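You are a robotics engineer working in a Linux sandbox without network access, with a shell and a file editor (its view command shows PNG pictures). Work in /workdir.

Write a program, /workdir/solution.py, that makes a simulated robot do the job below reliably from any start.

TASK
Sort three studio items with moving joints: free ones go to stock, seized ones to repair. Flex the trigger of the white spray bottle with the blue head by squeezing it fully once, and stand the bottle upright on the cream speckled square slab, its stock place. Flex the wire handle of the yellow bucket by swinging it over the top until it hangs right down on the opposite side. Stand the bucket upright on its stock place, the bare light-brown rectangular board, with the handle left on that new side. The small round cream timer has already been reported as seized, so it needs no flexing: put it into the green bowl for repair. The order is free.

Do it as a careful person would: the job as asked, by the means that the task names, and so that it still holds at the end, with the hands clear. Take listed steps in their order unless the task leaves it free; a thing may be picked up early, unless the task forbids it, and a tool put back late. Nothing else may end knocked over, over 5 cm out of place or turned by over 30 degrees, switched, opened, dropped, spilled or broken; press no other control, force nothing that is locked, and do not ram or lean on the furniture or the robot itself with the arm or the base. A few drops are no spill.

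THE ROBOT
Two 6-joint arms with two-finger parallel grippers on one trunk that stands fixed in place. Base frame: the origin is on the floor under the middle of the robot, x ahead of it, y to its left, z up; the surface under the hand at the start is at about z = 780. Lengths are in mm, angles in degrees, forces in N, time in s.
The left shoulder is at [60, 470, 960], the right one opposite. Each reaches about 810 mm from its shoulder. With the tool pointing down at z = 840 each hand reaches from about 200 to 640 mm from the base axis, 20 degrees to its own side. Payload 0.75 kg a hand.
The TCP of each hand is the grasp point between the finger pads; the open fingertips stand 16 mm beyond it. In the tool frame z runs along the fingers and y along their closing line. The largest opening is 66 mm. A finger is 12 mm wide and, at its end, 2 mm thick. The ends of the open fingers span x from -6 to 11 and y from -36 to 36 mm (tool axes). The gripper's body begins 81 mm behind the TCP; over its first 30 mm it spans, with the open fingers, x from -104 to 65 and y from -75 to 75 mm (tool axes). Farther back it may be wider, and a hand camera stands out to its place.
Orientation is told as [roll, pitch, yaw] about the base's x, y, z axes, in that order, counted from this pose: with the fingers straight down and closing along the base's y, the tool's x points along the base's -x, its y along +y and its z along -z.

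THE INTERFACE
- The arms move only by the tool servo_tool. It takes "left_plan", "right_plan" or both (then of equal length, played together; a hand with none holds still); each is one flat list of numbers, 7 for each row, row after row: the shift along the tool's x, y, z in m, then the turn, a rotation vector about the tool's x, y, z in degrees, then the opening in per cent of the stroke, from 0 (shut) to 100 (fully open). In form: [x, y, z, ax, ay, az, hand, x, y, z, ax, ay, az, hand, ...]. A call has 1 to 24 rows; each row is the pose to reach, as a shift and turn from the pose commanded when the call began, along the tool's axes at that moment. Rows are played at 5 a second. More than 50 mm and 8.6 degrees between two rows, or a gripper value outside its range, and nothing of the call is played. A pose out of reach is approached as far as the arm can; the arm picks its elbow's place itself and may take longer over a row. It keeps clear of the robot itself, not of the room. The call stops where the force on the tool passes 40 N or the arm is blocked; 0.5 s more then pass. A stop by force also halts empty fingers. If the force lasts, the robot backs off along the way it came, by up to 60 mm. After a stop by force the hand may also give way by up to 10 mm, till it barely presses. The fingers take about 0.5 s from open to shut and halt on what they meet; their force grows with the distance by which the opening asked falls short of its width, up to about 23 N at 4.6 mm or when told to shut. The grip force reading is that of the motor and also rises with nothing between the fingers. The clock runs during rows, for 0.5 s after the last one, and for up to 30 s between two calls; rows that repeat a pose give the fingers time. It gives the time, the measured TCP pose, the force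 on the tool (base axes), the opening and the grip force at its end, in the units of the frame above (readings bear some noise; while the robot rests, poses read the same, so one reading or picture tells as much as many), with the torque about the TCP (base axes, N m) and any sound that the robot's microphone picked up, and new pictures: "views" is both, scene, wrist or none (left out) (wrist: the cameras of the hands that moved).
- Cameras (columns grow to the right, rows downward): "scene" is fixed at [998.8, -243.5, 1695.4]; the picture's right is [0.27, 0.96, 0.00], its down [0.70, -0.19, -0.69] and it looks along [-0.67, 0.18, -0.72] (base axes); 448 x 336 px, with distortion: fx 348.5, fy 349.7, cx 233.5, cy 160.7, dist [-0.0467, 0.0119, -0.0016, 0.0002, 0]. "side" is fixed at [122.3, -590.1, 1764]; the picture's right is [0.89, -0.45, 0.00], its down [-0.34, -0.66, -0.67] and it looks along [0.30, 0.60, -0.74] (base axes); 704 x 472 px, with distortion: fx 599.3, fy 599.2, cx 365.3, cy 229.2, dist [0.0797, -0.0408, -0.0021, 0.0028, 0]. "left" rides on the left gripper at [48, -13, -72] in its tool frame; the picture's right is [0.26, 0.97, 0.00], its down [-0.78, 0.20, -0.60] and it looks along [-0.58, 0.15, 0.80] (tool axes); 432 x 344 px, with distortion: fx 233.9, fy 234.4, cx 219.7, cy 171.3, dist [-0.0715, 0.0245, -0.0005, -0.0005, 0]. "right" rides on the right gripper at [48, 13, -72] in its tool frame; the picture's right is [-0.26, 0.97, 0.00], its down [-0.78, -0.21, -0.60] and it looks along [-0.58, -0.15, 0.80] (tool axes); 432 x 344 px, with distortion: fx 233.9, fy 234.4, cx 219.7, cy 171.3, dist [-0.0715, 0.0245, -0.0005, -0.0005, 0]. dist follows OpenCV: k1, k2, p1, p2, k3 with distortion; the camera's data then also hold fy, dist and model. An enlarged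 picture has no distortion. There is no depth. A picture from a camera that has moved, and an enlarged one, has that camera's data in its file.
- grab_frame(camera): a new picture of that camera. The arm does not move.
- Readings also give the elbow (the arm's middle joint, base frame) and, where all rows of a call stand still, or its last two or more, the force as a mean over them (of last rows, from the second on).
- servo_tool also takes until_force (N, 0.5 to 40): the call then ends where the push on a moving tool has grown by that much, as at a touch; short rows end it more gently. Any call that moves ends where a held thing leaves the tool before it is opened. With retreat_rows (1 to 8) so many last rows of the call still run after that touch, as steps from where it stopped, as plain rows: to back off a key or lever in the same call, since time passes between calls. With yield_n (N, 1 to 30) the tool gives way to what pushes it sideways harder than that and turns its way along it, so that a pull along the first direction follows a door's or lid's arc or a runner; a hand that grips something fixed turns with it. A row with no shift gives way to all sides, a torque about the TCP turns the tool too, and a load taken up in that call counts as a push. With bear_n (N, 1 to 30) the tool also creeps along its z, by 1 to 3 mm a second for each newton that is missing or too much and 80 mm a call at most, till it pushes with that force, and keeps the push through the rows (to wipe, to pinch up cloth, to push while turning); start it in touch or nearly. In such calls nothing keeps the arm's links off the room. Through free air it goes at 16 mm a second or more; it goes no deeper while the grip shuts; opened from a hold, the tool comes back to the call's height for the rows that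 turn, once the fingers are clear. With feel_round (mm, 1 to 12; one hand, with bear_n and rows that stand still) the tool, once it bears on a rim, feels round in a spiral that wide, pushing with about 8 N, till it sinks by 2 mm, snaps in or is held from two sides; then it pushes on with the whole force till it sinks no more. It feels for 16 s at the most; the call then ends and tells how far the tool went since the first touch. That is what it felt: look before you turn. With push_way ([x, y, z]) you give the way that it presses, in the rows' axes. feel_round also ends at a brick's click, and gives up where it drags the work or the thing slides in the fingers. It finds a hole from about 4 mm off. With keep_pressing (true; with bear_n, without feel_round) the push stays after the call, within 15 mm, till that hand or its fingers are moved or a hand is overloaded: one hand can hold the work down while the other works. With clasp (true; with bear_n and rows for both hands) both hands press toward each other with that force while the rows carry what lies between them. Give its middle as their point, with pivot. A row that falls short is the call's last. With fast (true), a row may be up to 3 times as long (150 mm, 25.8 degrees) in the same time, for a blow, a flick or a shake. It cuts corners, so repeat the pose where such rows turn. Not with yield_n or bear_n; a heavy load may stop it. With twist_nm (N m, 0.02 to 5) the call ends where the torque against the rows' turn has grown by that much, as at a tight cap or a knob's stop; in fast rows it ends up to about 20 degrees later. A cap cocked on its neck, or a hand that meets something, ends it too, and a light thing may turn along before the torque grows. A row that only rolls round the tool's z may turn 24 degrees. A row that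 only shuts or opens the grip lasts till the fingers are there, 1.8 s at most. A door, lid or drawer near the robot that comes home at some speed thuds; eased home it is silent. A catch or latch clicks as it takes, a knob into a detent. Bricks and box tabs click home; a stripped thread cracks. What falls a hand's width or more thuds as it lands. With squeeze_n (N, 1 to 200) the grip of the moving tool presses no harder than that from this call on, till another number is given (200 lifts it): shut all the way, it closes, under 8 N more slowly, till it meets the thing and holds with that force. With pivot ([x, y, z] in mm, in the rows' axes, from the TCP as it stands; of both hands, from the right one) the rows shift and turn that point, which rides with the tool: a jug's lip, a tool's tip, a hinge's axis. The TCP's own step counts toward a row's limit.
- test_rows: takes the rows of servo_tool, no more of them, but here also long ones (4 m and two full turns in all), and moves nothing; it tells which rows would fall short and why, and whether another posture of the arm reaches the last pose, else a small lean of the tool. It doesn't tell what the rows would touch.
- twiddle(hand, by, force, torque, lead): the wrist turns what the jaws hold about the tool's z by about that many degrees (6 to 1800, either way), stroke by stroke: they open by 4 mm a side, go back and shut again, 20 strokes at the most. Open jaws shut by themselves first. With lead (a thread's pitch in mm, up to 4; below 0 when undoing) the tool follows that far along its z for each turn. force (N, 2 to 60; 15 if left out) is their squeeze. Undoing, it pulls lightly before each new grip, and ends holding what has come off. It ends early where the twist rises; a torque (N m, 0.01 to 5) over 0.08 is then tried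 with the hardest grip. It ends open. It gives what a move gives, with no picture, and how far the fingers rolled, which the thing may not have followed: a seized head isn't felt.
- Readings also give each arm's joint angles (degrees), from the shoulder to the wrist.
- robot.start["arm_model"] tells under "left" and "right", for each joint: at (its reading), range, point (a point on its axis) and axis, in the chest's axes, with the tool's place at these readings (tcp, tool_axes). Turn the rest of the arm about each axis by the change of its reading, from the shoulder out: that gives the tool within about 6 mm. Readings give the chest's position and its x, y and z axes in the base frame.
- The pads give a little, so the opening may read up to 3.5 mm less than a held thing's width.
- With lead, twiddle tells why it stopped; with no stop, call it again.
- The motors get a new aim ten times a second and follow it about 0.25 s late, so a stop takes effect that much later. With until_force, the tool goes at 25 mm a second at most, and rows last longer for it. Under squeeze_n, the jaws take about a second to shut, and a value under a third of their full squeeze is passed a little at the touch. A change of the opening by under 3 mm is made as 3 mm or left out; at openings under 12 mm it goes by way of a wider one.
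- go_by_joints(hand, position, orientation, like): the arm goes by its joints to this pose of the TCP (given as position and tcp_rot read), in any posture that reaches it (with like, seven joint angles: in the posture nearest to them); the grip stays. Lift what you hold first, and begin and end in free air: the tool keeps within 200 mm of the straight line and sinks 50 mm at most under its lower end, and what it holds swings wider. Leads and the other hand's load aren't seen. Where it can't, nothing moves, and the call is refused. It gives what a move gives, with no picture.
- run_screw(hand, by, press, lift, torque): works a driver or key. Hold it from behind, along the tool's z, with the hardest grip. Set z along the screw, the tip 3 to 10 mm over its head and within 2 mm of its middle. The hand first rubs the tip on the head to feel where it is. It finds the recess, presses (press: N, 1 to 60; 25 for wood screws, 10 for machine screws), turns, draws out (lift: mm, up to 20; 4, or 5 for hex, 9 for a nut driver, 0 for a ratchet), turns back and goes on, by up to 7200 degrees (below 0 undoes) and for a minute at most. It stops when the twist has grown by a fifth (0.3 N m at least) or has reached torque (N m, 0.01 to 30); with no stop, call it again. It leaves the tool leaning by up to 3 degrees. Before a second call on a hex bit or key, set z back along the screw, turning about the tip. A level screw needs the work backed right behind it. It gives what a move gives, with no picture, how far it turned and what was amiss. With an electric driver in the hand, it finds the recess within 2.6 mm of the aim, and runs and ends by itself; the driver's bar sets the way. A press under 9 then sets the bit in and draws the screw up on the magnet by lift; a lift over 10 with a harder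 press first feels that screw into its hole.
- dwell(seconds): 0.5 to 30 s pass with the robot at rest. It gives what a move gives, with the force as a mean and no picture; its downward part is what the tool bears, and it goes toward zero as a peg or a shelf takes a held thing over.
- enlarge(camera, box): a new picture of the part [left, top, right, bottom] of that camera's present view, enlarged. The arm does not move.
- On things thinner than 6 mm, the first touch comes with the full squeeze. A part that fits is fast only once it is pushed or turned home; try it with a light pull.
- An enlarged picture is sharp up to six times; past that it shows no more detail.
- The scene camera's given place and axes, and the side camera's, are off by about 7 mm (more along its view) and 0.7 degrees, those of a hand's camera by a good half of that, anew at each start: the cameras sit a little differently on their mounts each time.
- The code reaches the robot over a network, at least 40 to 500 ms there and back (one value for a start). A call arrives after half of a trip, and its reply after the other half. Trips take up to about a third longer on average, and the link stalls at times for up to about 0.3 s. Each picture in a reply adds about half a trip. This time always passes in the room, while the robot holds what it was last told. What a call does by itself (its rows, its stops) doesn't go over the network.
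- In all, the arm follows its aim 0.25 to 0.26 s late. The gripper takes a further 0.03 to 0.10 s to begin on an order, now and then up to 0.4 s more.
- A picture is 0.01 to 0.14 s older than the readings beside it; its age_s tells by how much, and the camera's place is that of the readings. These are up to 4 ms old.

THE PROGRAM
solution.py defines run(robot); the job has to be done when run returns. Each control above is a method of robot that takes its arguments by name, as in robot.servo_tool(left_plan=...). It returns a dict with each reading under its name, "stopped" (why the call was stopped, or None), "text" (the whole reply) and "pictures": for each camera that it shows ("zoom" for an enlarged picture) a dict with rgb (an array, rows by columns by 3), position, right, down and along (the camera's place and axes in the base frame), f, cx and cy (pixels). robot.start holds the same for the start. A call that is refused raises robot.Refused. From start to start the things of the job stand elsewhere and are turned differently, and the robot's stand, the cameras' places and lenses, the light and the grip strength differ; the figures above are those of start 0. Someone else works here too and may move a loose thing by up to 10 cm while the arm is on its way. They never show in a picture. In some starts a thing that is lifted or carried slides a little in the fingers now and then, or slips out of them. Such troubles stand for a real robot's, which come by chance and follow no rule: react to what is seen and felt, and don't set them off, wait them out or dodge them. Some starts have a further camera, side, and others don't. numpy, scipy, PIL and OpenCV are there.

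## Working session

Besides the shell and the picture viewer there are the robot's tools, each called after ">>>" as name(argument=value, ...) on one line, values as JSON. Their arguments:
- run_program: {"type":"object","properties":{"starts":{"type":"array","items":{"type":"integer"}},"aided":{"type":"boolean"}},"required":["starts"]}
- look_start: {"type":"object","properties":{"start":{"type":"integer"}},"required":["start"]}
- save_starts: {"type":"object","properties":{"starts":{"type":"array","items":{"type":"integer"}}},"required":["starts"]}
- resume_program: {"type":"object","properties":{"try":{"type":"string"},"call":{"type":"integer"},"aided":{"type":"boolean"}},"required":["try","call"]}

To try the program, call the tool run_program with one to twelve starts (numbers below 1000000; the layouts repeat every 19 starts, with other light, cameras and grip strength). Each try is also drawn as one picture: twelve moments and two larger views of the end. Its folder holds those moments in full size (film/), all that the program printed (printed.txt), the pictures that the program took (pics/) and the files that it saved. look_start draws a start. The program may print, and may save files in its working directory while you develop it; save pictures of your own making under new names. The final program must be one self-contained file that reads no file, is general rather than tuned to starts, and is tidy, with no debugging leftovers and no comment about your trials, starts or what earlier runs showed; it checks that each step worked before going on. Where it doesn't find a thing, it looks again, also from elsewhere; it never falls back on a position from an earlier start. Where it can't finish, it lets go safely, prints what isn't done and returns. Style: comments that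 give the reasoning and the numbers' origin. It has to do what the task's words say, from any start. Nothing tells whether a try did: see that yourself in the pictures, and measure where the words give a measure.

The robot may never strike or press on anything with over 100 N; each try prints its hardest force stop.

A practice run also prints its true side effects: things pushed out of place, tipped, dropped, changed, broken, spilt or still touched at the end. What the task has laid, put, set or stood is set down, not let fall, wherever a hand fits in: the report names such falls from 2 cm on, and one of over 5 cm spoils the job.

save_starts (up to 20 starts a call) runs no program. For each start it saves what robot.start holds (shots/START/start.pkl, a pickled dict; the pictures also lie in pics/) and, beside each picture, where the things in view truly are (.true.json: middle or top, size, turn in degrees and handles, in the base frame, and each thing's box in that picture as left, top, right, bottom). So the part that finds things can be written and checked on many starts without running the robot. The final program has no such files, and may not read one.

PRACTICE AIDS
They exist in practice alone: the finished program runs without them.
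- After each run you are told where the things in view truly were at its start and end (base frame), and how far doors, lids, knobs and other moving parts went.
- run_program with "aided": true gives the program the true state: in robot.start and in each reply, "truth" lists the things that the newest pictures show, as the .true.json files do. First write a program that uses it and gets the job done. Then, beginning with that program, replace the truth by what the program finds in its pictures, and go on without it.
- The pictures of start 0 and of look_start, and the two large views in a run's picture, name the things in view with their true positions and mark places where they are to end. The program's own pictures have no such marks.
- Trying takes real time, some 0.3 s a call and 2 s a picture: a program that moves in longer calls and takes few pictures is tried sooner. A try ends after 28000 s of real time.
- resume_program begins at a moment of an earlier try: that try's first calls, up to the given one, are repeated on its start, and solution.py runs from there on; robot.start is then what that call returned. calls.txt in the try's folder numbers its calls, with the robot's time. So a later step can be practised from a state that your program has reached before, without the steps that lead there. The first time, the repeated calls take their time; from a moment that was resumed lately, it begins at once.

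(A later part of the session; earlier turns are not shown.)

```bash
cd /workdir; mkdir -p dev; cat > dev/summ.py <<'E'
import json,glob,pickle
for i in range(19):
    th={}
    for c in ['scene','side','left','right']:
        try:
            for t in json.load(open(f'shots/{i}/pics/000_{c}.true.json'))['things']: th.setdefault(t['name'],t)
        except FileNotFoundError: pass
    s=pickle.load(open(f'shots/{i}/start.pkl','rb'))
    print('==',i,[ (c, s[c]['rgb'].shape[:2], s[c]['f'],s[c]['position'].tolist()) for c in ('scene','side') if c in s], s['left_position'],s['right_position'], s['chest position'])
    for n,t in sorted(th.items()):
        print('   ',n,{k:v for k,v in t.items() if k not in('name','box','tilt','moves')})
E
python3 dev/summ.py
```

```text
== 0 [] [300.5, 469.7, 1158.0] [300.1, -470.4, 1158.5] [0.0, -0.0, 960.1]
    dial {'centre': [304.0, 220.0, 828.0], 'axis': [0.0, 0.0, -1.0], 'pivot': [304.0, 220.0, 819.0], 'now': 0.0, 'shut_open': [0.0, 355.0]}
    kiln shelf {'centre': [531.0, 311.0, 785.0], 'size': [180.0, 180.0, 10.0], 'yaw': -85.0, 'foot_top_z': [780.0, 790.0]}
    kitchen timer {'centre': [304.0, 220.0, 797.0], 'size': [62.0, 62.0, 34.0], 'yaw': 9.0, 'foot_top_z': [780.0, 814.0]}
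    reclaim bucket {'centre': [480.0, -240.0, 912.0], 'size': [280.0, 276.0, 265.0], 'yaw': -90.0, 'foot_top_z': [780.0, 1045.0]}
    reclaim bucket handle {'centre': [347.0, -240.0, 1018.0], 'handles': [[334.0, -240.0, 1017.0]], 'axis': [0.0, -1.0, 0.0], 'pivot': [480.0, -240.0, 1025.0], 'now': 93.0, 'shut_open': [93.0, -93.0]}
    scrap bowl {'centre': [324.0, 389.0, 806.0], 'size': [130.0, 127.0, 51.0], 'yaw': 92.0, 'foot_top_z': [780.0, 831.0]}
    spare board {'centre': [400.0, 20.0, 783.0], 'size': [280.0, 240.0, 7.0], 'yaw': -90.0, 'foot_top_z': [780.0, 787.0]}
    trigger of the water sprayer {'centre': [570.0, 92.0, 939.0], 'handles': [[570.0, 100.0, 928.0]], 'axis': [-1.0, 0.0, 0.0], 'pivot': [570.0, 88.0, 966.0], 'now': -0.0, 'shut_open': [0.0, 22.0]}
    water sprayer {'centre': [570.0, 63.0, 882.0], 'size': [94.0, 68.0, 204.0], 'yaw': -90.0, 'foot_top_z': [780.0, 984.0]}
== 1 [] [300.3, 470.3, 1157.9] [300.4, -469.7, 1158.7] [-0.1, 0.1, 960.0]
    kiln shelf {'centre': [540.0, 174.0, 785.0], 'size': [180.0, 180.0, 10.0], 'yaw': -171.0, 'foot_top_z': [780.0, 790.0]}
    kitchen timer {'centre': [324.0, 93.0, 797.0], 'size': [62.0, 62.0, 34.0], 'yaw': -142.0, 'foot_top_z': [780.0, 814.0]}
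    reclaim bucket {'centre': [480.0, -390.0, 912.0], 'size': [280.0, 276.0, 265.0], 'yaw': -90.0, 'foot_top_z': [780.0, 1045.0]}
    reclaim bucket handle {'centre': [347.0, -390.0, 1018.0], 'handles': [[334.0, -390.0, 1017.0]], 'axis': [0.0, -1.0, 0.0], 'pivot': [480.0, -390.0, 1025.0], 'now': 93.0, 'shut_open': [93.0, -93.0]}
    scrap bowl {'centre': [335.0, 275.0, 806.0], 'size': [130.0, 127.0, 51.0], 'yaw': -120.0, 'foot_top_z': [780.0, 831.0]}
    spare board {'centre': [400.0, -130.0, 783.0], 'size': [280.0, 240.0, 7.0], 'yaw': -90.0, 'foot_top_z': [780.0, 787.0]}
    trigger of the water sprayer {'centre': [570.0, -58.0, 939.0], 'handles': [[570.0, -50.0, 928.0]], 'axis': [-1.0, 0.0, 0.0], 'pivot': [570.0, -62.0, 966.0], 'now': -0.0, 'shut_open': [0.0, 22.0]}
    water sprayer {'centre': [570.0, -87.0, 882.0], 'size': [94.0, 68.0, 204.0], 'yaw': -90.0, 'foot_top_z': [780.0, 984.0]}
== 2 [] [300.1, 469.6, 1157.8] [301.2, -470.0, 1158.4] [-0.0, 0.2, 959.9]
    dial {'centre': [314.0, 222.0, 828.0], 'axis': [0.0, 0.0, -1.0], 'pivot': [314.0, 222.0, 819.0], 'now': 0.0, 'shut_open': [0.0, 355.0]}
    kiln shelf {'centre': [491.0, 291.0, 785.0], 'size': [180.0, 180.0, 10.0], 'yaw': 70.0, 'foot_top_z': [780.0, 790.0]}
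    kitchen timer {'centre': [314.0, 222.0, 797.0], 'size': [62.0, 62.0, 34.0], 'yaw': -2.0, 'foot_top_z': [780.0, 814.0]}
    pat of clay {'centre': [553.0, -496.0, 800.0], 'size': [64.0, 64.0, 26.0], 'yaw': -2.0, 'foot_top_z': [787.0, 813.0]}
    reclaim bucket {'centre': [430.0, -240.0, 912.0], 'size': [280.0, 276.0, 265.0], 'yaw': -90.0, 'foot_top_z': [780.0, 1045.0]}
    reclaim bucket handle {'centre': [297.0, -240.0, 1018.0], 'handles': [[284.0, -240.0, 1017.0]], 'axis': [0.0, -1.0, 0.0], 'pivot': [430.0, -240.0, 1025.0], 'now': 93.0, 'shut_open': [93.0, -93.0]}
    scrap bowl {'centre': [294.0, 439.0, 806.0], 'size': [130.0, 127.0, 51.0], 'yaw': 96.0, 'foot_top_z': [780.0, 831.0]}
    spare board {'centre': [350.0, 20.0, 783.0], 'size': [280.0, 240.0, 7.0], 'yaw': -90.0, 'foot_top_z': [780.0, 787.0]}
    trigger of the water sprayer {'centre': [520.0, 92.0, 939.0], 'handles': [[520.0, 100.0, 928.0]], 'axis': [-1.0, 0.0, 0.0], 'pivot': [520.0, 88.0, 966.0], 'now': -0.0, 'shut_open': [0.0, 22.0]}
    water sprayer {'centre': [520.0, 63.0, 882.0], 'size': [94.0, 68.0, 204.0], 'yaw': -90.0, 'foot_top_z': [780.0, 984.0]}
== 3 [] [300.9, 470.2, 1158.4] [300.4, -470.5, 1158.3] [0.0, -0.0, 960.0]
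    dial {'centre': [402.0, 219.0, 828.0], 'axis': [0.0, 0.0, -1.0], 'pivot': [402.0, 219.0, 819.0], 'now': 0.0, 'shut_open': [0.0, 355.0]}
    kiln shelf {'centre': [553.0, 335.0, 785.0], 'size': [180.0, 180.0, 10.0], 'yaw': -97.0, 'foot_top_z': [780.0, 790.0]}
    kitchen timer {'centre': [402.0, 219.0, 797.0], 'size': [62.0, 62.0, 34.0], 'yaw': 73.0, 'foot_top_z': [780.0, 814.0]}
    reclaim bucket {'centre': [480.0, -240.0, 912.0], 'size': [280.0, 276.0, 265.0], 'yaw': -90.0, 'foot_top_z': [780.0, 1045.0]}
    reclaim bucket handle {'centre': [347.0, -240.0, 1018.0], 'handles': [[334.0, -240.0, 1017.0]], 'axis': [0.0, -1.0, 0.0], 'pivot': [480.0, -240.0, 1025.0], 'now': 93.0, 'shut_open': [93.0, -93.0]}
    scrap bowl {'centre': [354.0, 460.0, 806.0], 'size': [130.0, 127.0, 51.0], 'yaw': 117.0, 'foot_top_z': [780.0, 831.0]}
    spare board {'centre': [400.0, 20.0, 783.0], 'size': [280.0, 240.0, 7.0], 'yaw': -90.0, 'foot_top_z': [780.0, 787.0]}
    trigger of the water sprayer {'centre': [570.0, 92.0, 939.0], 'handles': [[570.0, 100.0, 928.0]], 'axis': [-1.0, 0.0, 0.0], 'pivot': [570.0, 88.0, 966.0], 'now': -0.0, 'shut_open': [0.0, 22.0]}
    water sprayer {'centre': [570.0, 63.0, 882.0], 'size': [94.0, 68.0, 204.0], 'yaw': -90.0, 'foot_top_z': [780.0, 984.0]}
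== 4 [] [300.5, 469.5, 1157.7] [300.2, -469.7, 1158.5] [0.1, 0.2, 960.0]
    kiln shelf {'centre': [545.0, 250.0, 785.0], 'size': [180.0, 180.0, 10.0], 'yaw': -4.0, 'foot_top_z': [780.0, 790.0]}
    kitchen timer {'centre': [393.0, 163.0, 797.0], 'size': [62.0, 62.0, 34.0], 'yaw': -102.0, 'foot_top_z': [780.0, 814.0]}
    reclaim bucket {'centre': [480.0, -290.0, 912.0], 'size': [280.0, 276.0, 265.0], 'yaw': -90.0, 'foot_top_z': [780.0, 1045.0]}
    reclaim bucket handle {'centre': [347.0, -290.0, 1018.0], 'handles': [[334.0, -290.0, 1017.0]], 'axis': [0.0, -1.0, 0.0], 'pivot': [480.0, -290.0, 1025.0], 'now': 93.0, 'shut_open': [93.0, -93.0]}
    scrap bowl {'centre': [353.0, 393.0, 806.0], 'size': [130.0, 127.0, 51.0], 'yaw': -71.0, 'foot_top_z': [780.0, 831.0]}
    spare board {'centre': [400.0, -30.0, 783.0], 'size': [280.0, 240.0, 7.0], 'yaw': -90.0, 'foot_top_z': [780.0, 787.0]}
    trigger of the water sprayer {'centre': [570.0, 42.0, 939.0], 'handles': [[570.0, 50.0, 928.0]], 'axis': [-1.0, 0.0, 0.0], 'pivot': [570.0, 38.0, 966.0], 'now': -0.0, 'shut_open': [0.0, 22.0]}
    water sprayer {'centre': [570.0, 13.0, 882.0], 'size': [94.0, 68.0, 204.0], 'yaw': -90.0, 'foot_top_z': [780.0, 984.0]}
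== 5 [] [300.3, 470.3, 1158.4] [300.3, -470.0, 1158.0] [0.1, -0.1, 960.0]
    kiln shelf {'centre': [510.0, 220.0, 785.0], 'size': [180.0, 180.0, 10.0], 'yaw': -90.0, 'foot_top_z': [780.0, 790.0]}
    kitchen timer {'centre': [313.0, 160.0, 797.0], 'size': [62.0, 62.0, 34.0], 'yaw': 102.0, 'foot_top_z': [780.0, 814.0]}
    reclaim bucket {'centre': [480.0, -290.0, 912.0], 'size': [280.0, 276.0, 265.0], 'yaw': -90.0, 'foot_top_z': [780.0, 1045.0]}
    reclaim bucket handle {'centre': [347.0, -290.0, 1018.0], 'handles': [[334.0, -290.0, 1017.0]], 'axis': [0.0, -1.0, 0.0], 'pivot': [480.0, -290.0, 1025.0], 'now': 93.0, 'shut_open': [93.0, -93.0]}
    scrap bowl {'centre': [373.0, 400.0, 806.0], 'size': [130.0, 127.0, 51.0], 'yaw': 15.0, 'foot_top_z': [780.0, 831.0]}
    spare board {'centre': [400.0, -30.0, 783.0], 'size': [280.0, 240.0, 7.0], 'yaw': -90.0, 'foot_top_z': [780.0, 787.0]}
    trigger of the water sprayer {'centre': [570.0, 42.0, 939.0], 'handles': [[570.0, 50.0, 928.0]], 'axis': [-1.0, 0.0, 0.0], 'pivot': [570.0, 38.0, 966.0], 'now': -0.0, 'shut_open': [0.0, 22.0]}
    water sprayer {'centre': [570.0, 13.0, 882.0], 'size': [94.0, 68.0, 204.0], 'yaw': -90.0, 'foot_top_z': [780.0, 984.0]}
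== 6 [] [300.6, 470.4, 1157.2] [300.3, -470.3, 1158.2] [0.2, 0.1, 960.0]
    dial {'centre': [320.0, 220.0, 828.0], 'axis': [0.0, 0.0, -1.0], 'pivot': [320.0, 220.0, 819.0], 'now': 0.0, 'shut_open': [0.0, 355.0]}
    kiln shelf {'centre': [490.0, 301.0, 785.0], 'size': [180.0, 180.0, 10.0], 'yaw': 104.0, 'foot_top_z': [780.0, 790.0]}
    kitchen timer {'centre': [320.0, 220.0, 797.0], 'size': [62.0, 62.0, 34.0], 'yaw': 49.0, 'foot_top_z': [780.0, 814.0]}
    pat of clay {'centre': [553.0, -496.0, 800.0], 'size': [64.0, 64.0, 26.0], 'yaw': -2.0, 'foot_top_z': [787.0, 813.0]}
    reclaim bucket {'centre': [430.0, -240.0, 912.0], 'size': [280.0, 276.0, 265.0], 'yaw': -90.0, 'foot_top_z': [780.0, 1045.0]}
    reclaim bucket handle {'centre': [297.0, -240.0, 1018.0], 'handles': [[284.0, -240.0, 1017.0]], 'axis': [0.0, -1.0, 0.0], 'pivot': [430.0, -240.0, 1025.0], 'now': 93.0, 'shut_open': [93.0, -93.0]}
    scrap bowl {'centre': [294.0, 367.0, 806.0], 'size': [130.0, 127.0, 51.0], 'yaw': 178.0, 'foot_top_z': [780.0, 831.0]}
    spare board {'centre': [350.0, 20.0, 783.0], 'size': [280.0, 240.0, 7.0], 'yaw': -90.0, 'foot_top_z': [780.0, 787.0]}
    trigger of the water sprayer {'centre': [520.0, 103.0, 939.0], 'handles': [[519.0, 111.0, 928.0]], 'axis': [-1.0, -0.06, 0.0], 'pivot': [520.0, 99.0, 966.0], 'now': -0.0, 'shut_open': [0.0, 22.0]}
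    water sprayer {'centre': [521.0, 74.0, 882.0], 'size': [94.0, 68.0, 204.0], 'yaw': -87.0, 'foot_top_z': [780.0, 984.0]}
== 7 [] [300.6, 470.4, 1158.0] [300.5, -470.1, 1158.5] [0.2, 0.1, 960.0]
    kiln shelf {'centre': [605.0, 189.0, 785.0], 'size': [180.0, 180.0, 10.0], 'yaw': 8.0, 'foot_top_z': [780.0, 790.0]}
    kitchen timer {'centre': [390.0, 110.0, 797.0], 'size': [62.0, 62.0, 34.0], 'yaw': -169.0, 'foot_top_z': [780.0, 814.0]}
    reclaim bucket {'centre': [530.0, -340.0, 912.0], 'size': [280.0, 276.0, 265.0], 'yaw': -90.0, 'foot_top_z': [780.0, 1045.0]}
    reclaim bucket handle {'centre': [397.0, -340.0, 1018.0], 'handles': [[384.0, -340.0, 1017.0]], 'axis': [0.0, -1.0, 0.0], 'pivot': [530.0, -340.0, 1025.0], 'now': 93.0, 'shut_open': [93.0, -93.0]}
    scrap bowl {'centre': [387.0, 283.0, 806.0], 'size': [130.0, 127.0, 51.0], 'yaw': 55.0, 'foot_top_z': [780.0, 831.0]}
    spare board {'centre': [450.0, -80.0, 783.0], 'size': [280.0, 240.0, 7.0], 'yaw': -90.0, 'foot_top_z': [780.0, 787.0]}
    trigger of the water sprayer {'centre': [624.0, -41.0, 939.0], 'handles': [[624.0, -33.0, 928.0]], 'axis': [-1.0, 0.01, 0.0], 'pivot': [624.0, -45.0, 966.0], 'now': -0.0, 'shut_open': [0.0, 22.0]}
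    water sprayer {'centre': [624.0, -70.0, 882.0], 'size': [94.0, 68.0, 204.0], 'yaw': -90.0, 'foot_top_z': [780.0, 984.0]}
== 8 [] [300.5, 470.1, 1158.3] [300.3, -470.3, 1158.8] [0.0, -0.1, 960.0]
    dial {'centre': [363.0, 283.0, 828.0], 'axis': [0.0, 0.0, -1.0], 'pivot': [363.0, 283.0, 819.0], 'now': 0.0, 'shut_open': [0.0, 355.0]}
    kiln shelf {'centre': [510.0, 270.0, 785.0], 'size': [180.0, 180.0, 10.0], 'yaw': -90.0, 'foot_top_z': [780.0, 790.0]}
    kitchen timer {'centre': [363.0, 283.0, 797.0], 'size': [62.0, 62.0, 34.0], 'yaw': 42.0, 'foot_top_z': [780.0, 814.0]}
    reclaim bucket {'centre': [480.0, -240.0, 912.0], 'size': [280.0, 276.0, 265.0], 'yaw': -90.0, 'foot_top_z': [780.0, 1045.0]}
    reclaim bucket handle {'centre': [347.0, -240.0, 1018.0], 'handles': [[334.0, -240.0, 1017.0]], 'axis': [0.0, -1.0, 0.0], 'pivot': [480.0, -240.0, 1025.0], 'now': 93.0, 'shut_open': [93.0, -93.0]}
    scrap bowl {'centre': [445.0, 443.0, 806.0], 'size': [130.0, 127.0, 51.0], 'yaw': 1.0, 'foot_top_z': [780.0, 831.0]}
    spare board {'centre': [400.0, 20.0, 783.0], 'size': [280.0, 240.0, 7.0], 'yaw': -90.0, 'foot_top_z': [780.0, 787.0]}
    trigger of the water sprayer {'centre': [570.0, 92.0, 939.0], 'handles': [[570.0, 100.0, 928.0]], 'axis': [-1.0, 0.0, 0.0], 'pivot': [570.0, 88.0, 966.0], 'now': -0.0, 'shut_open': [0.0, 22.0]}
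    water sprayer {'centre': [570.0, 63.0, 882.0], 'size': [94.0, 68.0, 204.0], 'yaw': -90.0, 'foot_top_z': [780.0, 984.0]}
== 9 [] [300.3, 470.0, 1157.7] [300.2, -469.9, 1158.5] [-0.1, -0.1, 960.1]
    dial {'centre': [273.0, 227.0, 828.0], 'axis': [0.0, 0.0, -1.0], 'pivot': [273.0, 227.0, 819.0], 'now': 0.0, 'shut_open': [0.0, 355.0]}
    kiln shelf {'centre': [494.0, 289.0, 785.0], 'size': [180.0, 180.0, 10.0], 'yaw': 87.0, 'foot_top_z': [780.0, 790.0]}
    kitchen timer {'centre': [273.0, 227.0, 797.0], 'size': [62.0, 62.0, 34.0], 'yaw': 109.0, 'foot_top_z': [780.0, 814.0]}
    pat of clay {'centre': [553.0, -496.0, 800.0], 'size': [64.0, 64.0, 26.0], 'yaw': -2.0, 'foot_top_z': [787.0, 813.0]}
    reclaim bucket {'centre': [430.0, -240.0, 912.0], 'size': [280.0, 276.0, 265.0], 'yaw': -90.0, 'foot_top_z': [780.0, 1045.0]}
    reclaim bucket handle {'centre': [297.0, -240.0, 1018.0], 'handles': [[284.0, -240.0, 1017.0]], 'axis': [0.0, -1.0, 0.0], 'pivot': [430.0, -240.0, 1025.0], 'now': 93.0, 'shut_open': [93.0, -93.0]}
    scrap bowl {'centre': [302.0, 491.0, 806.0], 'size': [130.0, 127.0, 51.0], 'yaw': 40.0, 'foot_top_z': [780.0, 831.0]}
    spare board {'centre': [350.0, 20.0, 783.0], 'size': [280.0, 240.0, 7.0], 'yaw': -90.0, 'foot_top_z': [780.0, 787.0]}
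    trigger of the water sprayer {'centre': [520.0, 92.0, 939.0], 'handles': [[520.0, 100.0, 928.0]], 'axis': [-1.0, 0.0, 0.0], 'pivot': [520.0, 88.0, 966.0], 'now': -0.0, 'shut_open': [0.0, 22.0]}
    water sprayer {'centre': [520.0, 63.0, 882.0], 'size': [94.0, 68.0, 204.0], 'yaw': -90.0, 'foot_top_z': [780.0, 984.0]}
== 10 [] [300.2, 470.6, 1157.8] [300.5, -470.4, 1158.3] [-0.1, -0.1, 959.8]
    dial {'centre': [373.0, 285.0, 828.0], 'axis': [0.0, 0.0, -1.0], 'pivot': [373.0, 285.0, 819.0], 'now': 0.0, 'shut_open': [0.0, 355.0]}
    kiln shelf {'centre': [527.0, 269.0, 785.0], 'size': [180.0, 180.0, 10.0], 'yaw': 94.0, 'foot_top_z': [780.0, 790.0]}
    kitchen timer {'centre': [373.0, 285.0, 797.0], 'size': [62.0, 62.0, 34.0], 'yaw': 162.0, 'foot_top_z': [780.0, 814.0]}
    pat of clay {'centre': [553.0, -496.0, 800.0], 'size': [64.0, 64.0, 26.0], 'yaw': -2.0, 'foot_top_z': [787.0, 813.0]}
    reclaim bucket {'centre': [430.0, -240.0, 912.0], 'size': [280.0, 276.0, 265.0], 'yaw': -90.0, 'foot_top_z': [780.0, 1045.0]}
    reclaim bucket handle {'centre': [297.0, -240.0, 1018.0], 'handles': [[284.0, -240.0, 1017.0]], 'axis': [0.0, -1.0, 0.0], 'pivot': [430.0, -240.0, 1025.0], 'now': 93.0, 'shut_open': [93.0, -93.0]}
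    scrap bowl {'centre': [339.0, 500.0, 806.0], 'size': [130.0, 127.0, 51.0], 'yaw': -101.0, 'foot_top_z': [780.0, 831.0]}
    spare board {'centre': [350.0, 20.0, 783.0], 'size': [280.0, 240.0, 7.0], 'yaw': -90.0, 'foot_top_z': [780.0, 787.0]}
    trigger of the water sprayer {'centre': [520.0, 92.0, 939.0], 'handles': [[520.0, 100.0, 928.0]], 'axis': [-1.0, 0.0, 0.0], 'pivot': [520.0, 88.0, 966.0], 'now': -0.0, 'shut_open': [0.0, 22.0]}
    water sprayer {'centre': [520.0, 63.0, 882.0], 'size': [94.0, 68.0, 204.0], 'yaw': -90.0, 'foot_top_z': [780.0, 984.0]}
== 11 [] [300.4, 470.3, 1158.1] [300.8, -470.0, 1158.2] [-0.1, 0.1, 960.0]
    dial {'centre': [267.0, 285.0, 828.0], 'axis': [0.0, 0.0, -1.0], 'pivot': [267.0, 285.0, 819.0], 'now': 0.0, 'shut_open': [0.0, 355.0]}
    kiln shelf {'centre': [479.0, 397.0, 785.0], 'size': [180.0, 180.0, 10.0], 'yaw': 160.0, 'foot_top_z': [780.0, 790.0]}
    kitchen timer {'centre': [267.0, 285.0, 797.0], 'size': [62.0, 62.0, 34.0], 'yaw': -44.0, 'foot_top_z': [780.0, 814.0]}
    pat of clay {'centre': [553.0, -446.0, 800.0], 'size': [64.0, 64.0, 26.0], 'yaw': -2.0, 'foot_top_z': [787.0, 813.0]}
    reclaim bucket {'centre': [430.0, -190.0, 912.0], 'size': [280.0, 276.0, 265.0], 'yaw': -90.0, 'foot_top_z': [780.0, 1045.0]}
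    reclaim bucket handle {'centre': [297.0, -190.0, 1018.0], 'handles': [[284.0, -190.0, 1017.0]], 'axis': [0.0, -1.0, 0.0], 'pivot': [430.0, -190.0, 1025.0], 'now': 93.0, 'shut_open': [93.0, -93.0]}
    scrap bowl {'centre': [271.0, 427.0, 806.0], 'size': [130.0, 127.0, 51.0], 'yaw': 3.0, 'foot_top_z': [780.0, 831.0]}
    spare board {'centre': [350.0, 70.0, 783.0], 'size': [280.0, 240.0, 7.0], 'yaw': -90.0, 'foot_top_z': [780.0, 787.0]}
    trigger of the water sprayer {'centre': [520.0, 142.0, 939.0], 'handles': [[520.0, 150.0, 928.0]], 'axis': [-1.0, 0.0, 0.0], 'pivot': [520.0, 138.0, 966.0], 'now': -0.0, 'shut_open': [0.0, 22.0]}
    water sprayer {'centre': [520.0, 113.0, 882.0], 'size': [94.0, 68.0, 204.0], 'yaw': -90.0, 'foot_top_z': [780.0, 984.0]}
== 12 [] [300.0, 470.5, 1158.2] [300.2, -469.4, 1158.9] [0.1, 0.0, 959.9]
    dial {'centre': [272.0, 221.0, 828.0], 'axis': [0.0, 0.0, -1.0], 'pivot': [272.0, 221.0, 819.0], 'now': 0.0, 'shut_open': [0.0, 355.0]}
    kiln shelf {'centre': [499.0, 316.0, 785.0], 'size': [180.0, 180.0, 10.0], 'yaw': 175.0, 'foot_top_z': [780.0, 790.0]}
    kitchen timer {'centre': [272.0, 221.0, 797.0], 'size': [62.0, 62.0, 34.0], 'yaw': 138.0, 'foot_top_z': [780.0, 814.0]}
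    pat of clay {'centre': [553.0, -496.0, 800.0], 'size': [64.0, 64.0, 26.0], 'yaw': -2.0, 'foot_top_z': [787.0, 813.0]}
    reclaim bucket {'centre': [430.0, -240.0, 912.0], 'size': [280.0, 276.0, 265.0], 'yaw': -90.0, 'foot_top_z': [780.0, 1045.0]}
    reclaim bucket handle {'centre': [297.0, -240.0, 1018.0], 'handles': [[284.0, -240.0, 1017.0]], 'axis': [0.0, -1.0, 0.0], 'pivot': [430.0, -240.0, 1025.0], 'now': 93.0, 'shut_open': [93.0, -93.0]}
    scrap bowl {'centre': [300.0, 360.0, 806.0], 'size': [130.0, 127.0, 51.0], 'yaw': -90.0, 'foot_top_z': [780.0, 831.0]}
    spare board {'centre': [350.0, 20.0, 783.0], 'size': [280.0, 240.0, 7.0], 'yaw': -90.0, 'foot_top_z': [780.0, 787.0]}
    trigger of the water sprayer {'centre': [531.0, 71.0, 939.0], 'handles': [[532.0, 79.0, 928.0]], 'axis': [-0.99, 0.12, 0.0], 'pivot': [530.0, 67.0, 966.0], 'now': -0.0, 'shut_open': [0.0, 22.0]}
    water sprayer {'centre': [528.0, 42.0, 882.0], 'size': [94.0, 68.0, 204.0], 'yaw': -97.0, 'foot_top_z': [780.0, 984.0]}
== 13 [] [300.3, 470.2, 1157.8] [300.8, -470.7, 1158.3] [-0.1, -0.0, 960.1]
    dial {'centre': [307.0, 208.0, 828.0], 'axis': [0.0, 0.0, -1.0], 'pivot': [307.0, 208.0, 819.0], 'now': 0.0, 'shut_open': [0.0, 355.0]}
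    kiln shelf {'centre': [534.0, 284.0, 785.0], 'size': [180.0, 180.0, 10.0], 'yaw': -174.0, 'foot_top_z': [780.0, 790.0]}
    kitchen timer {'centre': [307.0, 208.0, 797.0], 'size': [62.0, 62.0, 34.0], 'yaw': 171.0, 'foot_top_z': [780.0, 814.0]}
    pat of clay {'centre': [553.0, -496.0, 800.0], 'size': [64.0, 64.0, 26.0], 'yaw': -2.0, 'foot_top_z': [787.0, 813.0]}
    reclaim bucket {'centre': [430.0, -240.0, 912.0], 'size': [280.0, 276.0, 265.0], 'yaw': -90.0, 'foot_top_z': [780.0, 1045.0]}
    reclaim bucket handle {'centre': [297.0, -240.0, 1018.0], 'handles': [[284.0, -240.0, 1017.0]], 'axis': [0.0, -1.0, 0.0], 'pivot': [430.0, -240.0, 1025.0], 'now': 93.0, 'shut_open': [93.0, -93.0]}
    scrap bowl {'centre': [287.0, 426.0, 806.0], 'size': [130.0, 127.0, 51.0], 'yaw': 15.0, 'foot_top_z': [780.0, 831.0]}
    spare board {'centre': [350.0, 20.0, 783.0], 'size': [280.0, 240.0, 7.0], 'yaw': -90.0, 'foot_top_z': [780.0, 787.0]}
    trigger of the water sprayer {'centre': [520.0, 92.0, 939.0], 'handles': [[520.0, 100.0, 928.0]], 'axis': [-1.0, 0.0, 0.0], 'pivot': [520.0, 88.0, 966.0], 'now': -0.0, 'shut_open': [0.0, 22.0]}
    water sprayer {'centre': [520.0, 63.0, 882.0], 'size': [94.0, 68.0, 204.0], 'yaw': -90.0, 'foot_top_z': [780.0, 984.0]}
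== 14 [] [300.4, 469.9, 1157.8] [300.5, -470.1, 1158.0] [-0.1, -0.1, 959.9]
    kiln shelf {'centre': [554.0, 264.0, 785.0], 'size': [180.0, 180.0, 10.0], 'yaw': 83.0, 'foot_top_z': [780.0, 790.0]}
    kitchen timer {'centre': [300.0, 164.0, 797.0], 'size': [62.0, 62.0, 34.0], 'yaw': -68.0, 'foot_top_z': [780.0, 814.0]}
    reclaim bucket {'centre': [480.0, -290.0, 912.0], 'size': [280.0, 276.0, 265.0], 'yaw': -90.0, 'foot_top_z': [780.0, 1045.0]}
    reclaim bucket handle {'centre': [347.0, -290.0, 1018.0], 'handles': [[334.0, -290.0, 1017.0]], 'axis': [0.0, -1.0, 0.0], 'pivot': [480.0, -290.0, 1025.0], 'now': 93.0, 'shut_open': [93.0, -93.0]}
    scrap bowl {'centre': [350.0, 310.0, 806.0], 'size': [130.0, 127.0, 51.0], 'yaw': -90.0, 'foot_top_z': [780.0, 831.0]}
    spare board {'centre': [400.0, -30.0, 783.0], 'size': [280.0, 240.0, 7.0], 'yaw': -90.0, 'foot_top_z': [780.0, 787.0]}
    trigger of the water sprayer {'centre': [570.0, 42.0, 939.0], 'handles': [[570.0, 50.0, 928.0]], 'axis': [-1.0, 0.0, 0.0], 'pivot': [570.0, 38.0, 966.0], 'now': -0.0, 'shut_open': [0.0, 22.0]}
    water sprayer {'centre': [570.0, 13.0, 882.0], 'size': [94.0, 68.0, 204.0], 'yaw': -90.0, 'foot_top_z': [780.0, 984.0]}
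== 15 [] [300.1, 470.2, 1157.6] [300.7, -470.3, 1158.2] [0.1, -0.1, 960.2]
    dial {'centre': [298.0, 233.0, 828.0], 'axis': [0.0, 0.0, -1.0], 'pivot': [298.0, 233.0, 819.0], 'now': 0.0, 'shut_open': [0.0, 355.0]}
    kiln shelf {'centre': [545.0, 307.0, 785.0], 'size': [180.0, 180.0, 10.0], 'yaw': 91.0, 'foot_top_z': [780.0, 790.0]}
    kitchen timer {'centre': [298.0, 233.0, 797.0], 'size': [62.0, 62.0, 34.0], 'yaw': -168.0, 'foot_top_z': [780.0, 814.0]}
    reclaim bucket {'centre': [480.0, -240.0, 912.0], 'size': [280.0, 276.0, 265.0], 'yaw': -90.0, 'foot_top_z': [780.0, 1045.0]}
    reclaim bucket handle {'centre': [347.0, -240.0, 1018.0], 'handles': [[334.0, -240.0, 1017.0]], 'axis': [0.0, -1.0, 0.0], 'pivot': [480.0, -240.0, 1025.0], 'now': 93.0, 'shut_open': [93.0, -93.0]}
    scrap bowl {'centre': [326.0, 359.0, 806.0], 'size': [130.0, 127.0, 51.0], 'yaw': -179.0, 'foot_top_z': [780.0, 831.0]}
    spare board {'centre': [400.0, 20.0, 783.0], 'size': [280.0, 240.0, 7.0], 'yaw': -90.0, 'foot_top_z': [780.0, 787.0]}
    trigger of the water sprayer {'centre': [570.0, 92.0, 939.0], 'handles': [[570.0, 100.0, 928.0]], 'axis': [-1.0, 0.0, 0.0], 'pivot': [570.0, 88.0, 966.0], 'now': -0.0, 'shut_open': [0.0, 22.0]}
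    water sprayer {'centre': [570.0, 63.0, 882.0], 'size': [94.0, 68.0, 204.0], 'yaw': -90.0, 'foot_top_z': [780.0, 984.0]}
== 16 [] [300.3, 469.8, 1158.0] [300.5, -469.8, 1159.0] [-0.2, -0.2, 960.2]
    dial {'centre': [368.0, 312.0, 828.0], 'axis': [0.0, 0.0, -1.0], 'pivot': [368.0, 312.0, 819.0], 'now': 0.0, 'shut_open': [0.0, 355.0]}
    kiln shelf {'centre': [510.0, 270.0, 785.0], 'size': [180.0, 180.0, 10.0], 'yaw': -90.0, 'foot_top_z': [780.0, 790.0]}
    kitchen timer {'centre': [368.0, 312.0, 797.0], 'size': [62.0, 62.0, 34.0], 'yaw': -6.0, 'foot_top_z': [780.0, 814.0]}
    reclaim bucket {'centre': [480.0, -240.0, 912.0], 'size': [280.0, 276.0, 265.0], 'yaw': -90.0, 'foot_top_z': [780.0, 1045.0]}
    reclaim bucket handle {'centre': [347.0, -240.0, 1018.0], 'handles': [[334.0, -240.0, 1017.0]], 'axis': [0.0, -1.0, 0.0], 'pivot': [480.0, -240.0, 1025.0], 'now': 93.0, 'shut_open': [93.0, -93.0]}
    scrap bowl {'centre': [432.0, 467.0, 806.0], 'size': [130.0, 127.0, 51.0], 'yaw': 168.0, 'foot_top_z': [780.0, 831.0]}
    spare board {'centre': [400.0, 20.0, 783.0], 'size': [280.0, 240.0, 7.0], 'yaw': -90.0, 'foot_top_z': [780.0, 787.0]}
    trigger of the water sprayer {'centre': [570.0, 92.0, 939.0], 'handles': [[570.0, 100.0, 928.0]], 'axis': [-1.0, 0.0, 0.0], 'pivot': [570.0, 88.0, 966.0], 'now': -0.0, 'shut_open': [0.0, 22.0]}
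    water sprayer {'centre': [570.0, 63.0, 882.0], 'size': [94.0, 68.0, 204.0], 'yaw': -90.0, 'foot_top_z': [780.0, 984.0]}
== 17 [] [300.3, 469.7, 1158.0] [300.0, -470.2, 1158.3] [0.1, -0.0, 959.9]
    dial {'centre': [303.0, 239.0, 828.0], 'axis': [0.0, 0.0, -1.0], 'pivot': [303.0, 239.0, 819.0], 'now': 0.0, 'shut_open': [0.0, 355.0]}
    kiln shelf {'centre': [511.0, 278.0, 785.0], 'size': [180.0, 180.0, 10.0], 'yaw': -1.0, 'foot_top_z': [780.0, 790.0]}
    kitchen timer {'centre': [303.0, 239.0, 797.0], 'size': [62.0, 62.0, 34.0], 'yaw': 11.0, 'foot_top_z': [780.0, 814.0]}
    pat of clay {'centre': [553.0, -496.0, 800.0], 'size': [64.0, 64.0, 26.0], 'yaw': -2.0, 'foot_top_z': [787.0, 813.0]}
    reclaim bucket {'centre': [430.0, -240.0, 912.0], 'size': [280.0, 276.0, 265.0], 'yaw': -90.0, 'foot_top_z': [780.0, 1045.0]}
    reclaim bucket handle {'centre': [297.0, -240.0, 1018.0], 'handles': [[284.0, -240.0, 1017.0]], 'axis': [0.0, -1.0, 0.0], 'pivot': [430.0, -240.0, 1025.0], 'now': 93.0, 'shut_open': [93.0, -93.0]}
    scrap bowl {'centre': [282.0, 376.0, 806.0], 'size': [130.0, 127.0, 51.0], 'yaw': 154.0, 'foot_top_z': [780.0, 831.0]}
    spare board {'centre': [350.0, 20.0, 783.0], 'size': [280.0, 240.0, 7.0], 'yaw': -90.0, 'foot_top_z': [780.0, 787.0]}
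    trigger of the water sprayer {'centre': [520.0, 92.0, 939.0], 'handles': [[520.0, 100.0, 928.0]], 'axis': [-1.0, 0.0, 0.0], 'pivot': [520.0, 88.0, 966.0], 'now': -0.0, 'shut_open': [0.0, 22.0]}
    water sprayer {'centre': [520.0, 63.0, 882.0], 'size': [94.0, 68.0, 204.0], 'yaw': -90.0, 'foot_top_z': [780.0, 984.0]}
== 18 [] [300.5, 469.6, 1157.8] [300.2, -470.4, 1158.3] [0.0, 0.0, 960.2]
    kiln shelf {'centre': [491.0, 144.0, 785.0], 'size': [180.0, 180.0, 10.0], 'yaw': 175.0, 'foot_top_z': [780.0, 790.0]}
    kitchen timer {'centre': [330.0, 155.0, 797.0], 'size': [62.0, 62.0, 34.0], 'yaw': 57.0, 'foot_top_z': [780.0, 814.0]}
    reclaim bucket {'centre': [480.0, -390.0, 912.0], 'size': [280.0, 276.0, 265.0], 'yaw': -90.0, 'foot_top_z': [780.0, 1045.0]}
    reclaim bucket handle {'centre': [347.0, -390.0, 1018.0], 'handles': [[334.0, -390.0, 1017.0]], 'axis': [0.0, -1.0, 0.0], 'pivot': [480.0, -390.0, 1025.0], 'now': 93.0, 'shut_open': [93.0, -93.0]}
    scrap bowl {'centre': [399.0, 344.0, 806.0], 'size': [130.0, 127.0, 51.0], 'yaw': 9.0, 'foot_top_z': [780.0, 831.0]}
    spare board {'centre': [400.0, -130.0, 783.0], 'size': [280.0, 240.0, 7.0], 'yaw': -90.0, 'foot_top_z': [780.0, 787.0]}
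    trigger of the water sprayer {'centre': [570.0, -58.0, 939.0], 'handles': [[570.0, -50.0, 928.0]], 'axis': [-1.0, 0.0, 0.0], 'pivot': [570.0, -62.0, 966.0], 'now': -0.0, 'shut_open': [0.0, 22.0]}
    water sprayer {'centre': [570.0, -87.0, 882.0], 'size': [94.0, 68.0, 204.0], 'yaw': -90.0, 'foot_top_z': [780.0, 984.0]}
```

```bash
cd /workdir; cat > dev/mont.py <<'E'
import sys
from PIL import Image, ImageDraw
def mont(files,out,cols,w=None,labels=None):
    ims=[Image.open(f).convert('RGB') if isinstance(f,str) else f for f in files]
    if w: ims=[im.resize((w,int(im.height*w/im.width)),Image.LANCZOS) for im in ims]
    W=max(i.width for i in ims);H=max(i.height for i in ims)
    rows=(len(ims)+cols-1)//cols
    M=Image.new('RGB',(W*cols,H*rows))
    for k,im in enumerate(ims):
        M.paste(im,((k%cols)*W,(k//cols)*H))
        l=labels[k] if labels else (files[k][-28:] if isinstance(files[k],str) else str(k))
        ImageDraw.Draw(M).text(((k%cols)*W+3,(k//cols)*H+3),l,fill=(255,0,0))
    M.save(out)
if __name__=='__main__':
    mont(sys.argv[4:],sys.argv[1],int(sys.argv[2]),int(sys.argv[3]) or None)
E
python3 dev/mont.py dev/m1.png 4 448 $(for i in 0 1 2 3 4 5 6 7 8 9 10 11; do echo shots/$i/pics/000_scene.png; done); python3 dev/mont.py dev/m2.png 4 448 $(for i in 12 13 14 15 16 17 18; do echo shots/$i/pics/000_scene.png; done)
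```

```text
(no output)
```

View /workdir/dev/m1.png

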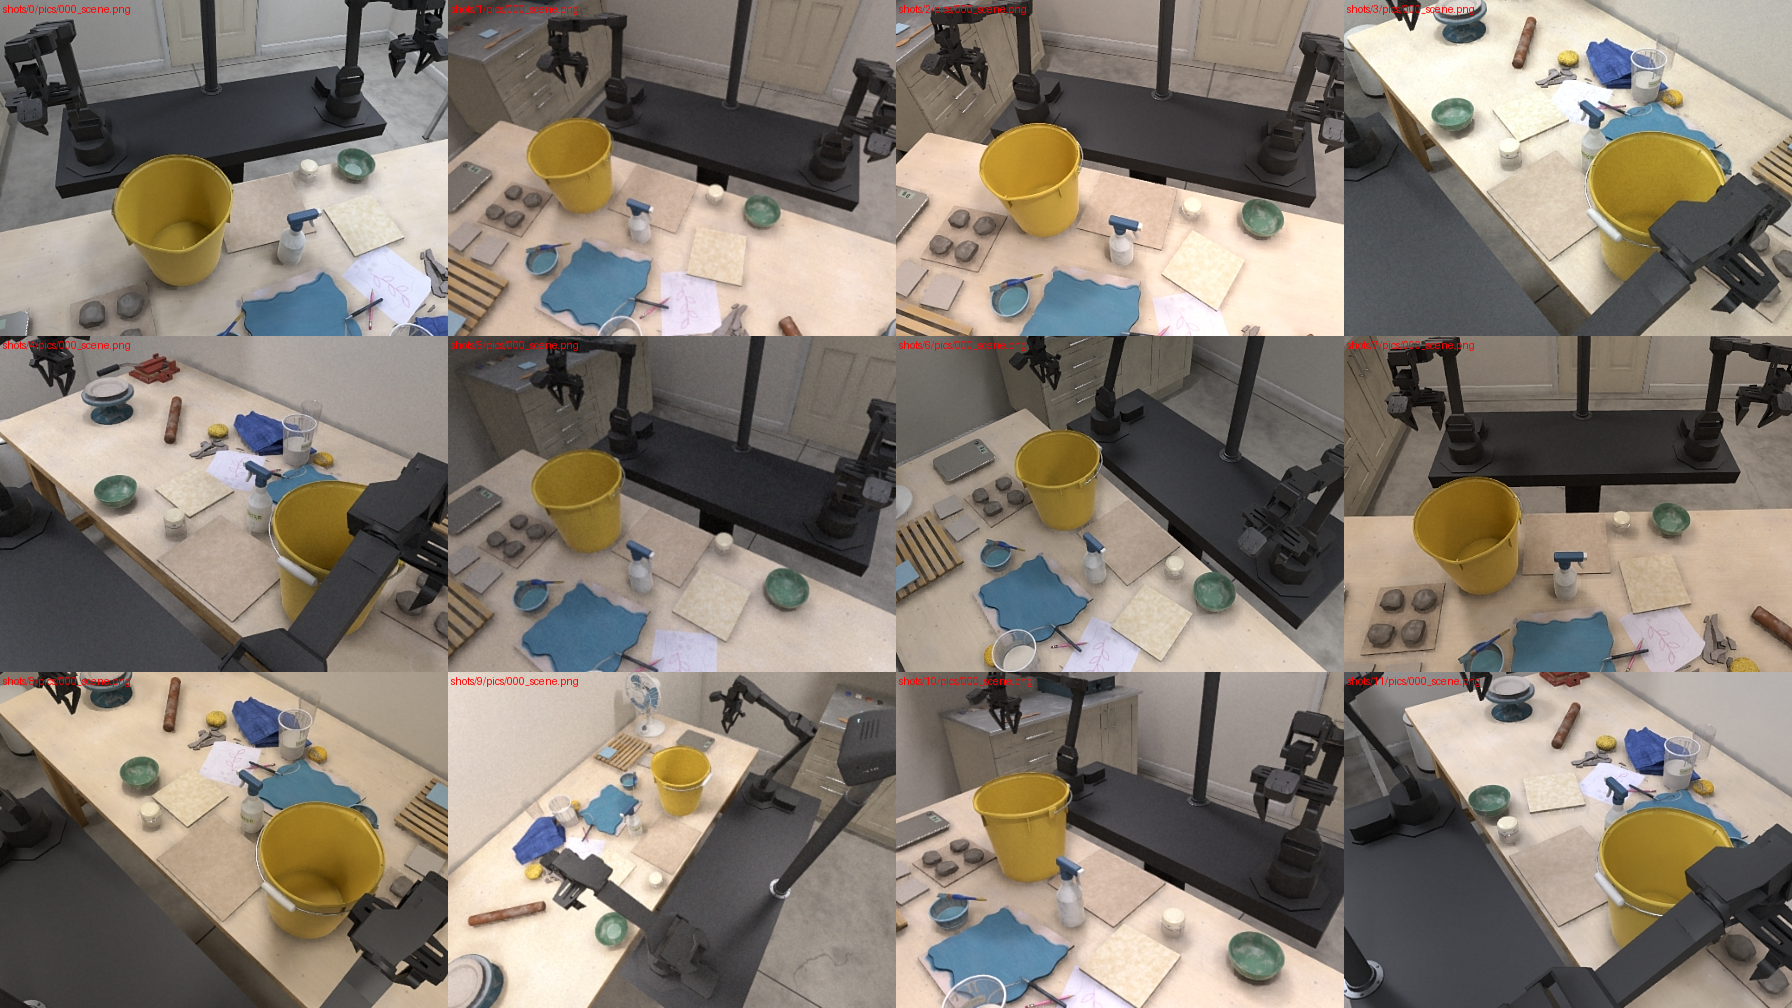

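```bash
cd /workdir; python3 -c "
import pickle
s=pickle.load(open('shots/0/start.pkl','rb'));print(list(s.keys()))
for i in range(19):
    s=pickle.load(open(f'shots/{i}/start.pkl','rb'))['pictures']
    print(i,[(c,s[c]['rgb'].shape[:2],s[c]['f'],s[c]['position'].round().tolist()) for c in ('scene','side') if c in s], s['left']['f'],s['left']['rgb'].shape)
"
```

```text
['stopped', 'text', 'time', 'left_position', 'left_tcp_rot', 'left_wrist_force', 'left_moment', 'left_finger_gap', 'left_finger_force', 'left_joint angles', 'left_elbow', 'right_position', 'right_tcp_rot', 'right_wrist_force', 'right_moment', 'right_finger_gap', 'right_finger_force', 'right_joint angles', 'right_elbow', 'chest position', 'chest axes', 'pictures', 'arm_model']
0 [('scene', (336, 448), 348.5, [999.0, -244.0, 1695.0]), ('side', (472, 704), 599.3, [122.0, -590.0, 1764.0])] 233.9 (344, 432, 3)
1 [('scene', (336, 448), 306.0, [1017.0, 230.0, 1762.0]), ('side', (472, 704), 639.2, [834.0, 1069.0, 2330.0])] 233.9 (344, 432, 3)
2 [('scene', (336, 448), 346.9, [974.0, 224.0, 1759.0]), ('side', (472, 704), 639.2, [-40.0, -666.0, 2136.0])] 233.9 (344, 432, 3)
3 [('scene', (336, 448), 446.6, [-18.0, -586.0, 1732.0]), ('side', (472, 704), 598.8, [994.0, -350.0, 1732.0])] 233.9 (344, 432, 3)
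4 [('scene', (336, 448), 429.7, [-130.0, -573.0, 1655.0]), ('side', (472, 704), 542.1, [937.0, -492.0, 1655.0])] 233.9 (344, 432, 3)
5 [('scene', (336, 448), 320.4, [964.0, 388.0, 1682.0]), ('side', (472, 704), 543.2, [935.0, -425.0, 1681.0])] 233.9 (344, 432, 3)
6 [('scene', (336, 448), 416.2, [893.0, 692.0, 1966.0]), ('side', (472, 704), 639.2, [-258.0, -689.0, 1966.0])] 233.9 (344, 432, 3)
7 [('scene', (336, 448), 339.2, [1100.0, -72.0, 1746.0]), ('side', (472, 704), 624.0, [-103.0, -442.0, 1747.0])] 233.9 (344, 432, 3)
8 [('scene', (336, 448), 411.8, [-28.0, -469.0, 1806.0]), ('side', (472, 704), 508.8, [1011.0, 390.0, 1670.0])] 233.9 (344, 432, 3)
9 [('scene', (336, 448), 255.7, [-58.0, 562.0, 1854.0]), ('side', (472, 704), 588.7, [1000.0, -374.0, 1658.0])] 233.9 (344, 432, 3)
10 [('scene', (336, 448), 375.3, [977.0, 651.0, 1547.0]), ('side', (472, 704), 639.2, [926.0, -595.0, 1547.0])] 233.9 (344, 432, 3)
11 [('scene', (336, 448), 446.6, [-58.0, -644.0, 1699.0]), ('side', (472, 704), 585.0, [974.0, -347.0, 1699.0])] 233.9 (344, 432, 3)
12 [('scene', (336, 448), 274.5, [-54.0, 447.0, 1791.0]), ('side', (472, 704), 639.2, [-68.0, -698.0, 2067.0])] 233.9 (344, 432, 3)
13 [('scene', (336, 448), 430.5, [-40.0, -508.0, 1799.0]), ('side', (472, 704), 596.1, [935.0, -410.0, 1709.0])] 233.9 (344, 432, 3)
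14 [('scene', (336, 448), 428.4, [1017.0, 623.0, 1979.0]), ('side', (472, 704), 639.2, [-313.0, -616.0, 1979.0])] 233.9 (344, 432, 3)
15 [('scene', (336, 448), 396.6, [-213.0, 492.0, 2093.0]), ('side', (472, 704), 550.2, [167.0, -510.0, 1808.0])] 233.9 (344, 432, 3)
16 [('scene', (336, 448), 345.5, [1055.0, 286.0, 1706.0]), ('side', (472, 704), 514.8, [18.0, 976.0, 1949.0])] 233.9 (344, 432, 3)
17 [('scene', (336, 448), 422.1, [660.0, 856.0, 1990.0]), ('side', (472, 704), 622.5, [90.0, -577.0, 1791.0])] 233.9 (344, 432, 3)
18 [('scene', (336, 448), 348.3, [938.0, -532.0, 1699.0]), ('side', (472, 704), 639.2, [1027.0, 759.0, 1925.0])] 233.9 (344, 432, 3)
```

```bash
cd /workdir; cat > solution.py <<'E'
import numpy as np, pickle
def run(robot):
    s=robot.start
    print(type(s['truth']), str(s['truth'])[:600])
    out={}
    import json,os
    print(os.getcwd(), os.listdir('.'), os.path.exists('/workdir/dev'))
    def proj(p,X):
        d=np.array(X,float)-p['position']; z=d@p['along']
        return np.array([p['cx']+p['f']*(d@p['right'])/z, p['cy']+p['f']*(d@p['down'])/z]), z
    T=s['truth']
    things=T if isinstance(T,list) else T.get('things',T)
    th={t['name']:t for t in things}
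    for cam in ('scene','side'):
        p=s['pictures'][cam]
        for name,r in (('kitchen timer',70),('water sprayer',130),('reclaim bucket',210),('reclaim bucket handle',90)):
            uv,z=proj(p,th[name]['centre']); h=r*p['f']/z
            box=[int(uv[0]-h),int(uv[1]-h),int(uv[0]+h),int(uv[1]+h)]
            try:
                o=robot.enlarge(camera=cam,box=box)
                q=o['pictures']['zoom']
                print(cam,name,box,q['rgb'].shape,{k:v for k,v in q.items() if k!='rgb'},o['text'][:200], list(o.keys()))
            except robot.Refused as e: print('refused',e)
E
```

```text
(no output)
```

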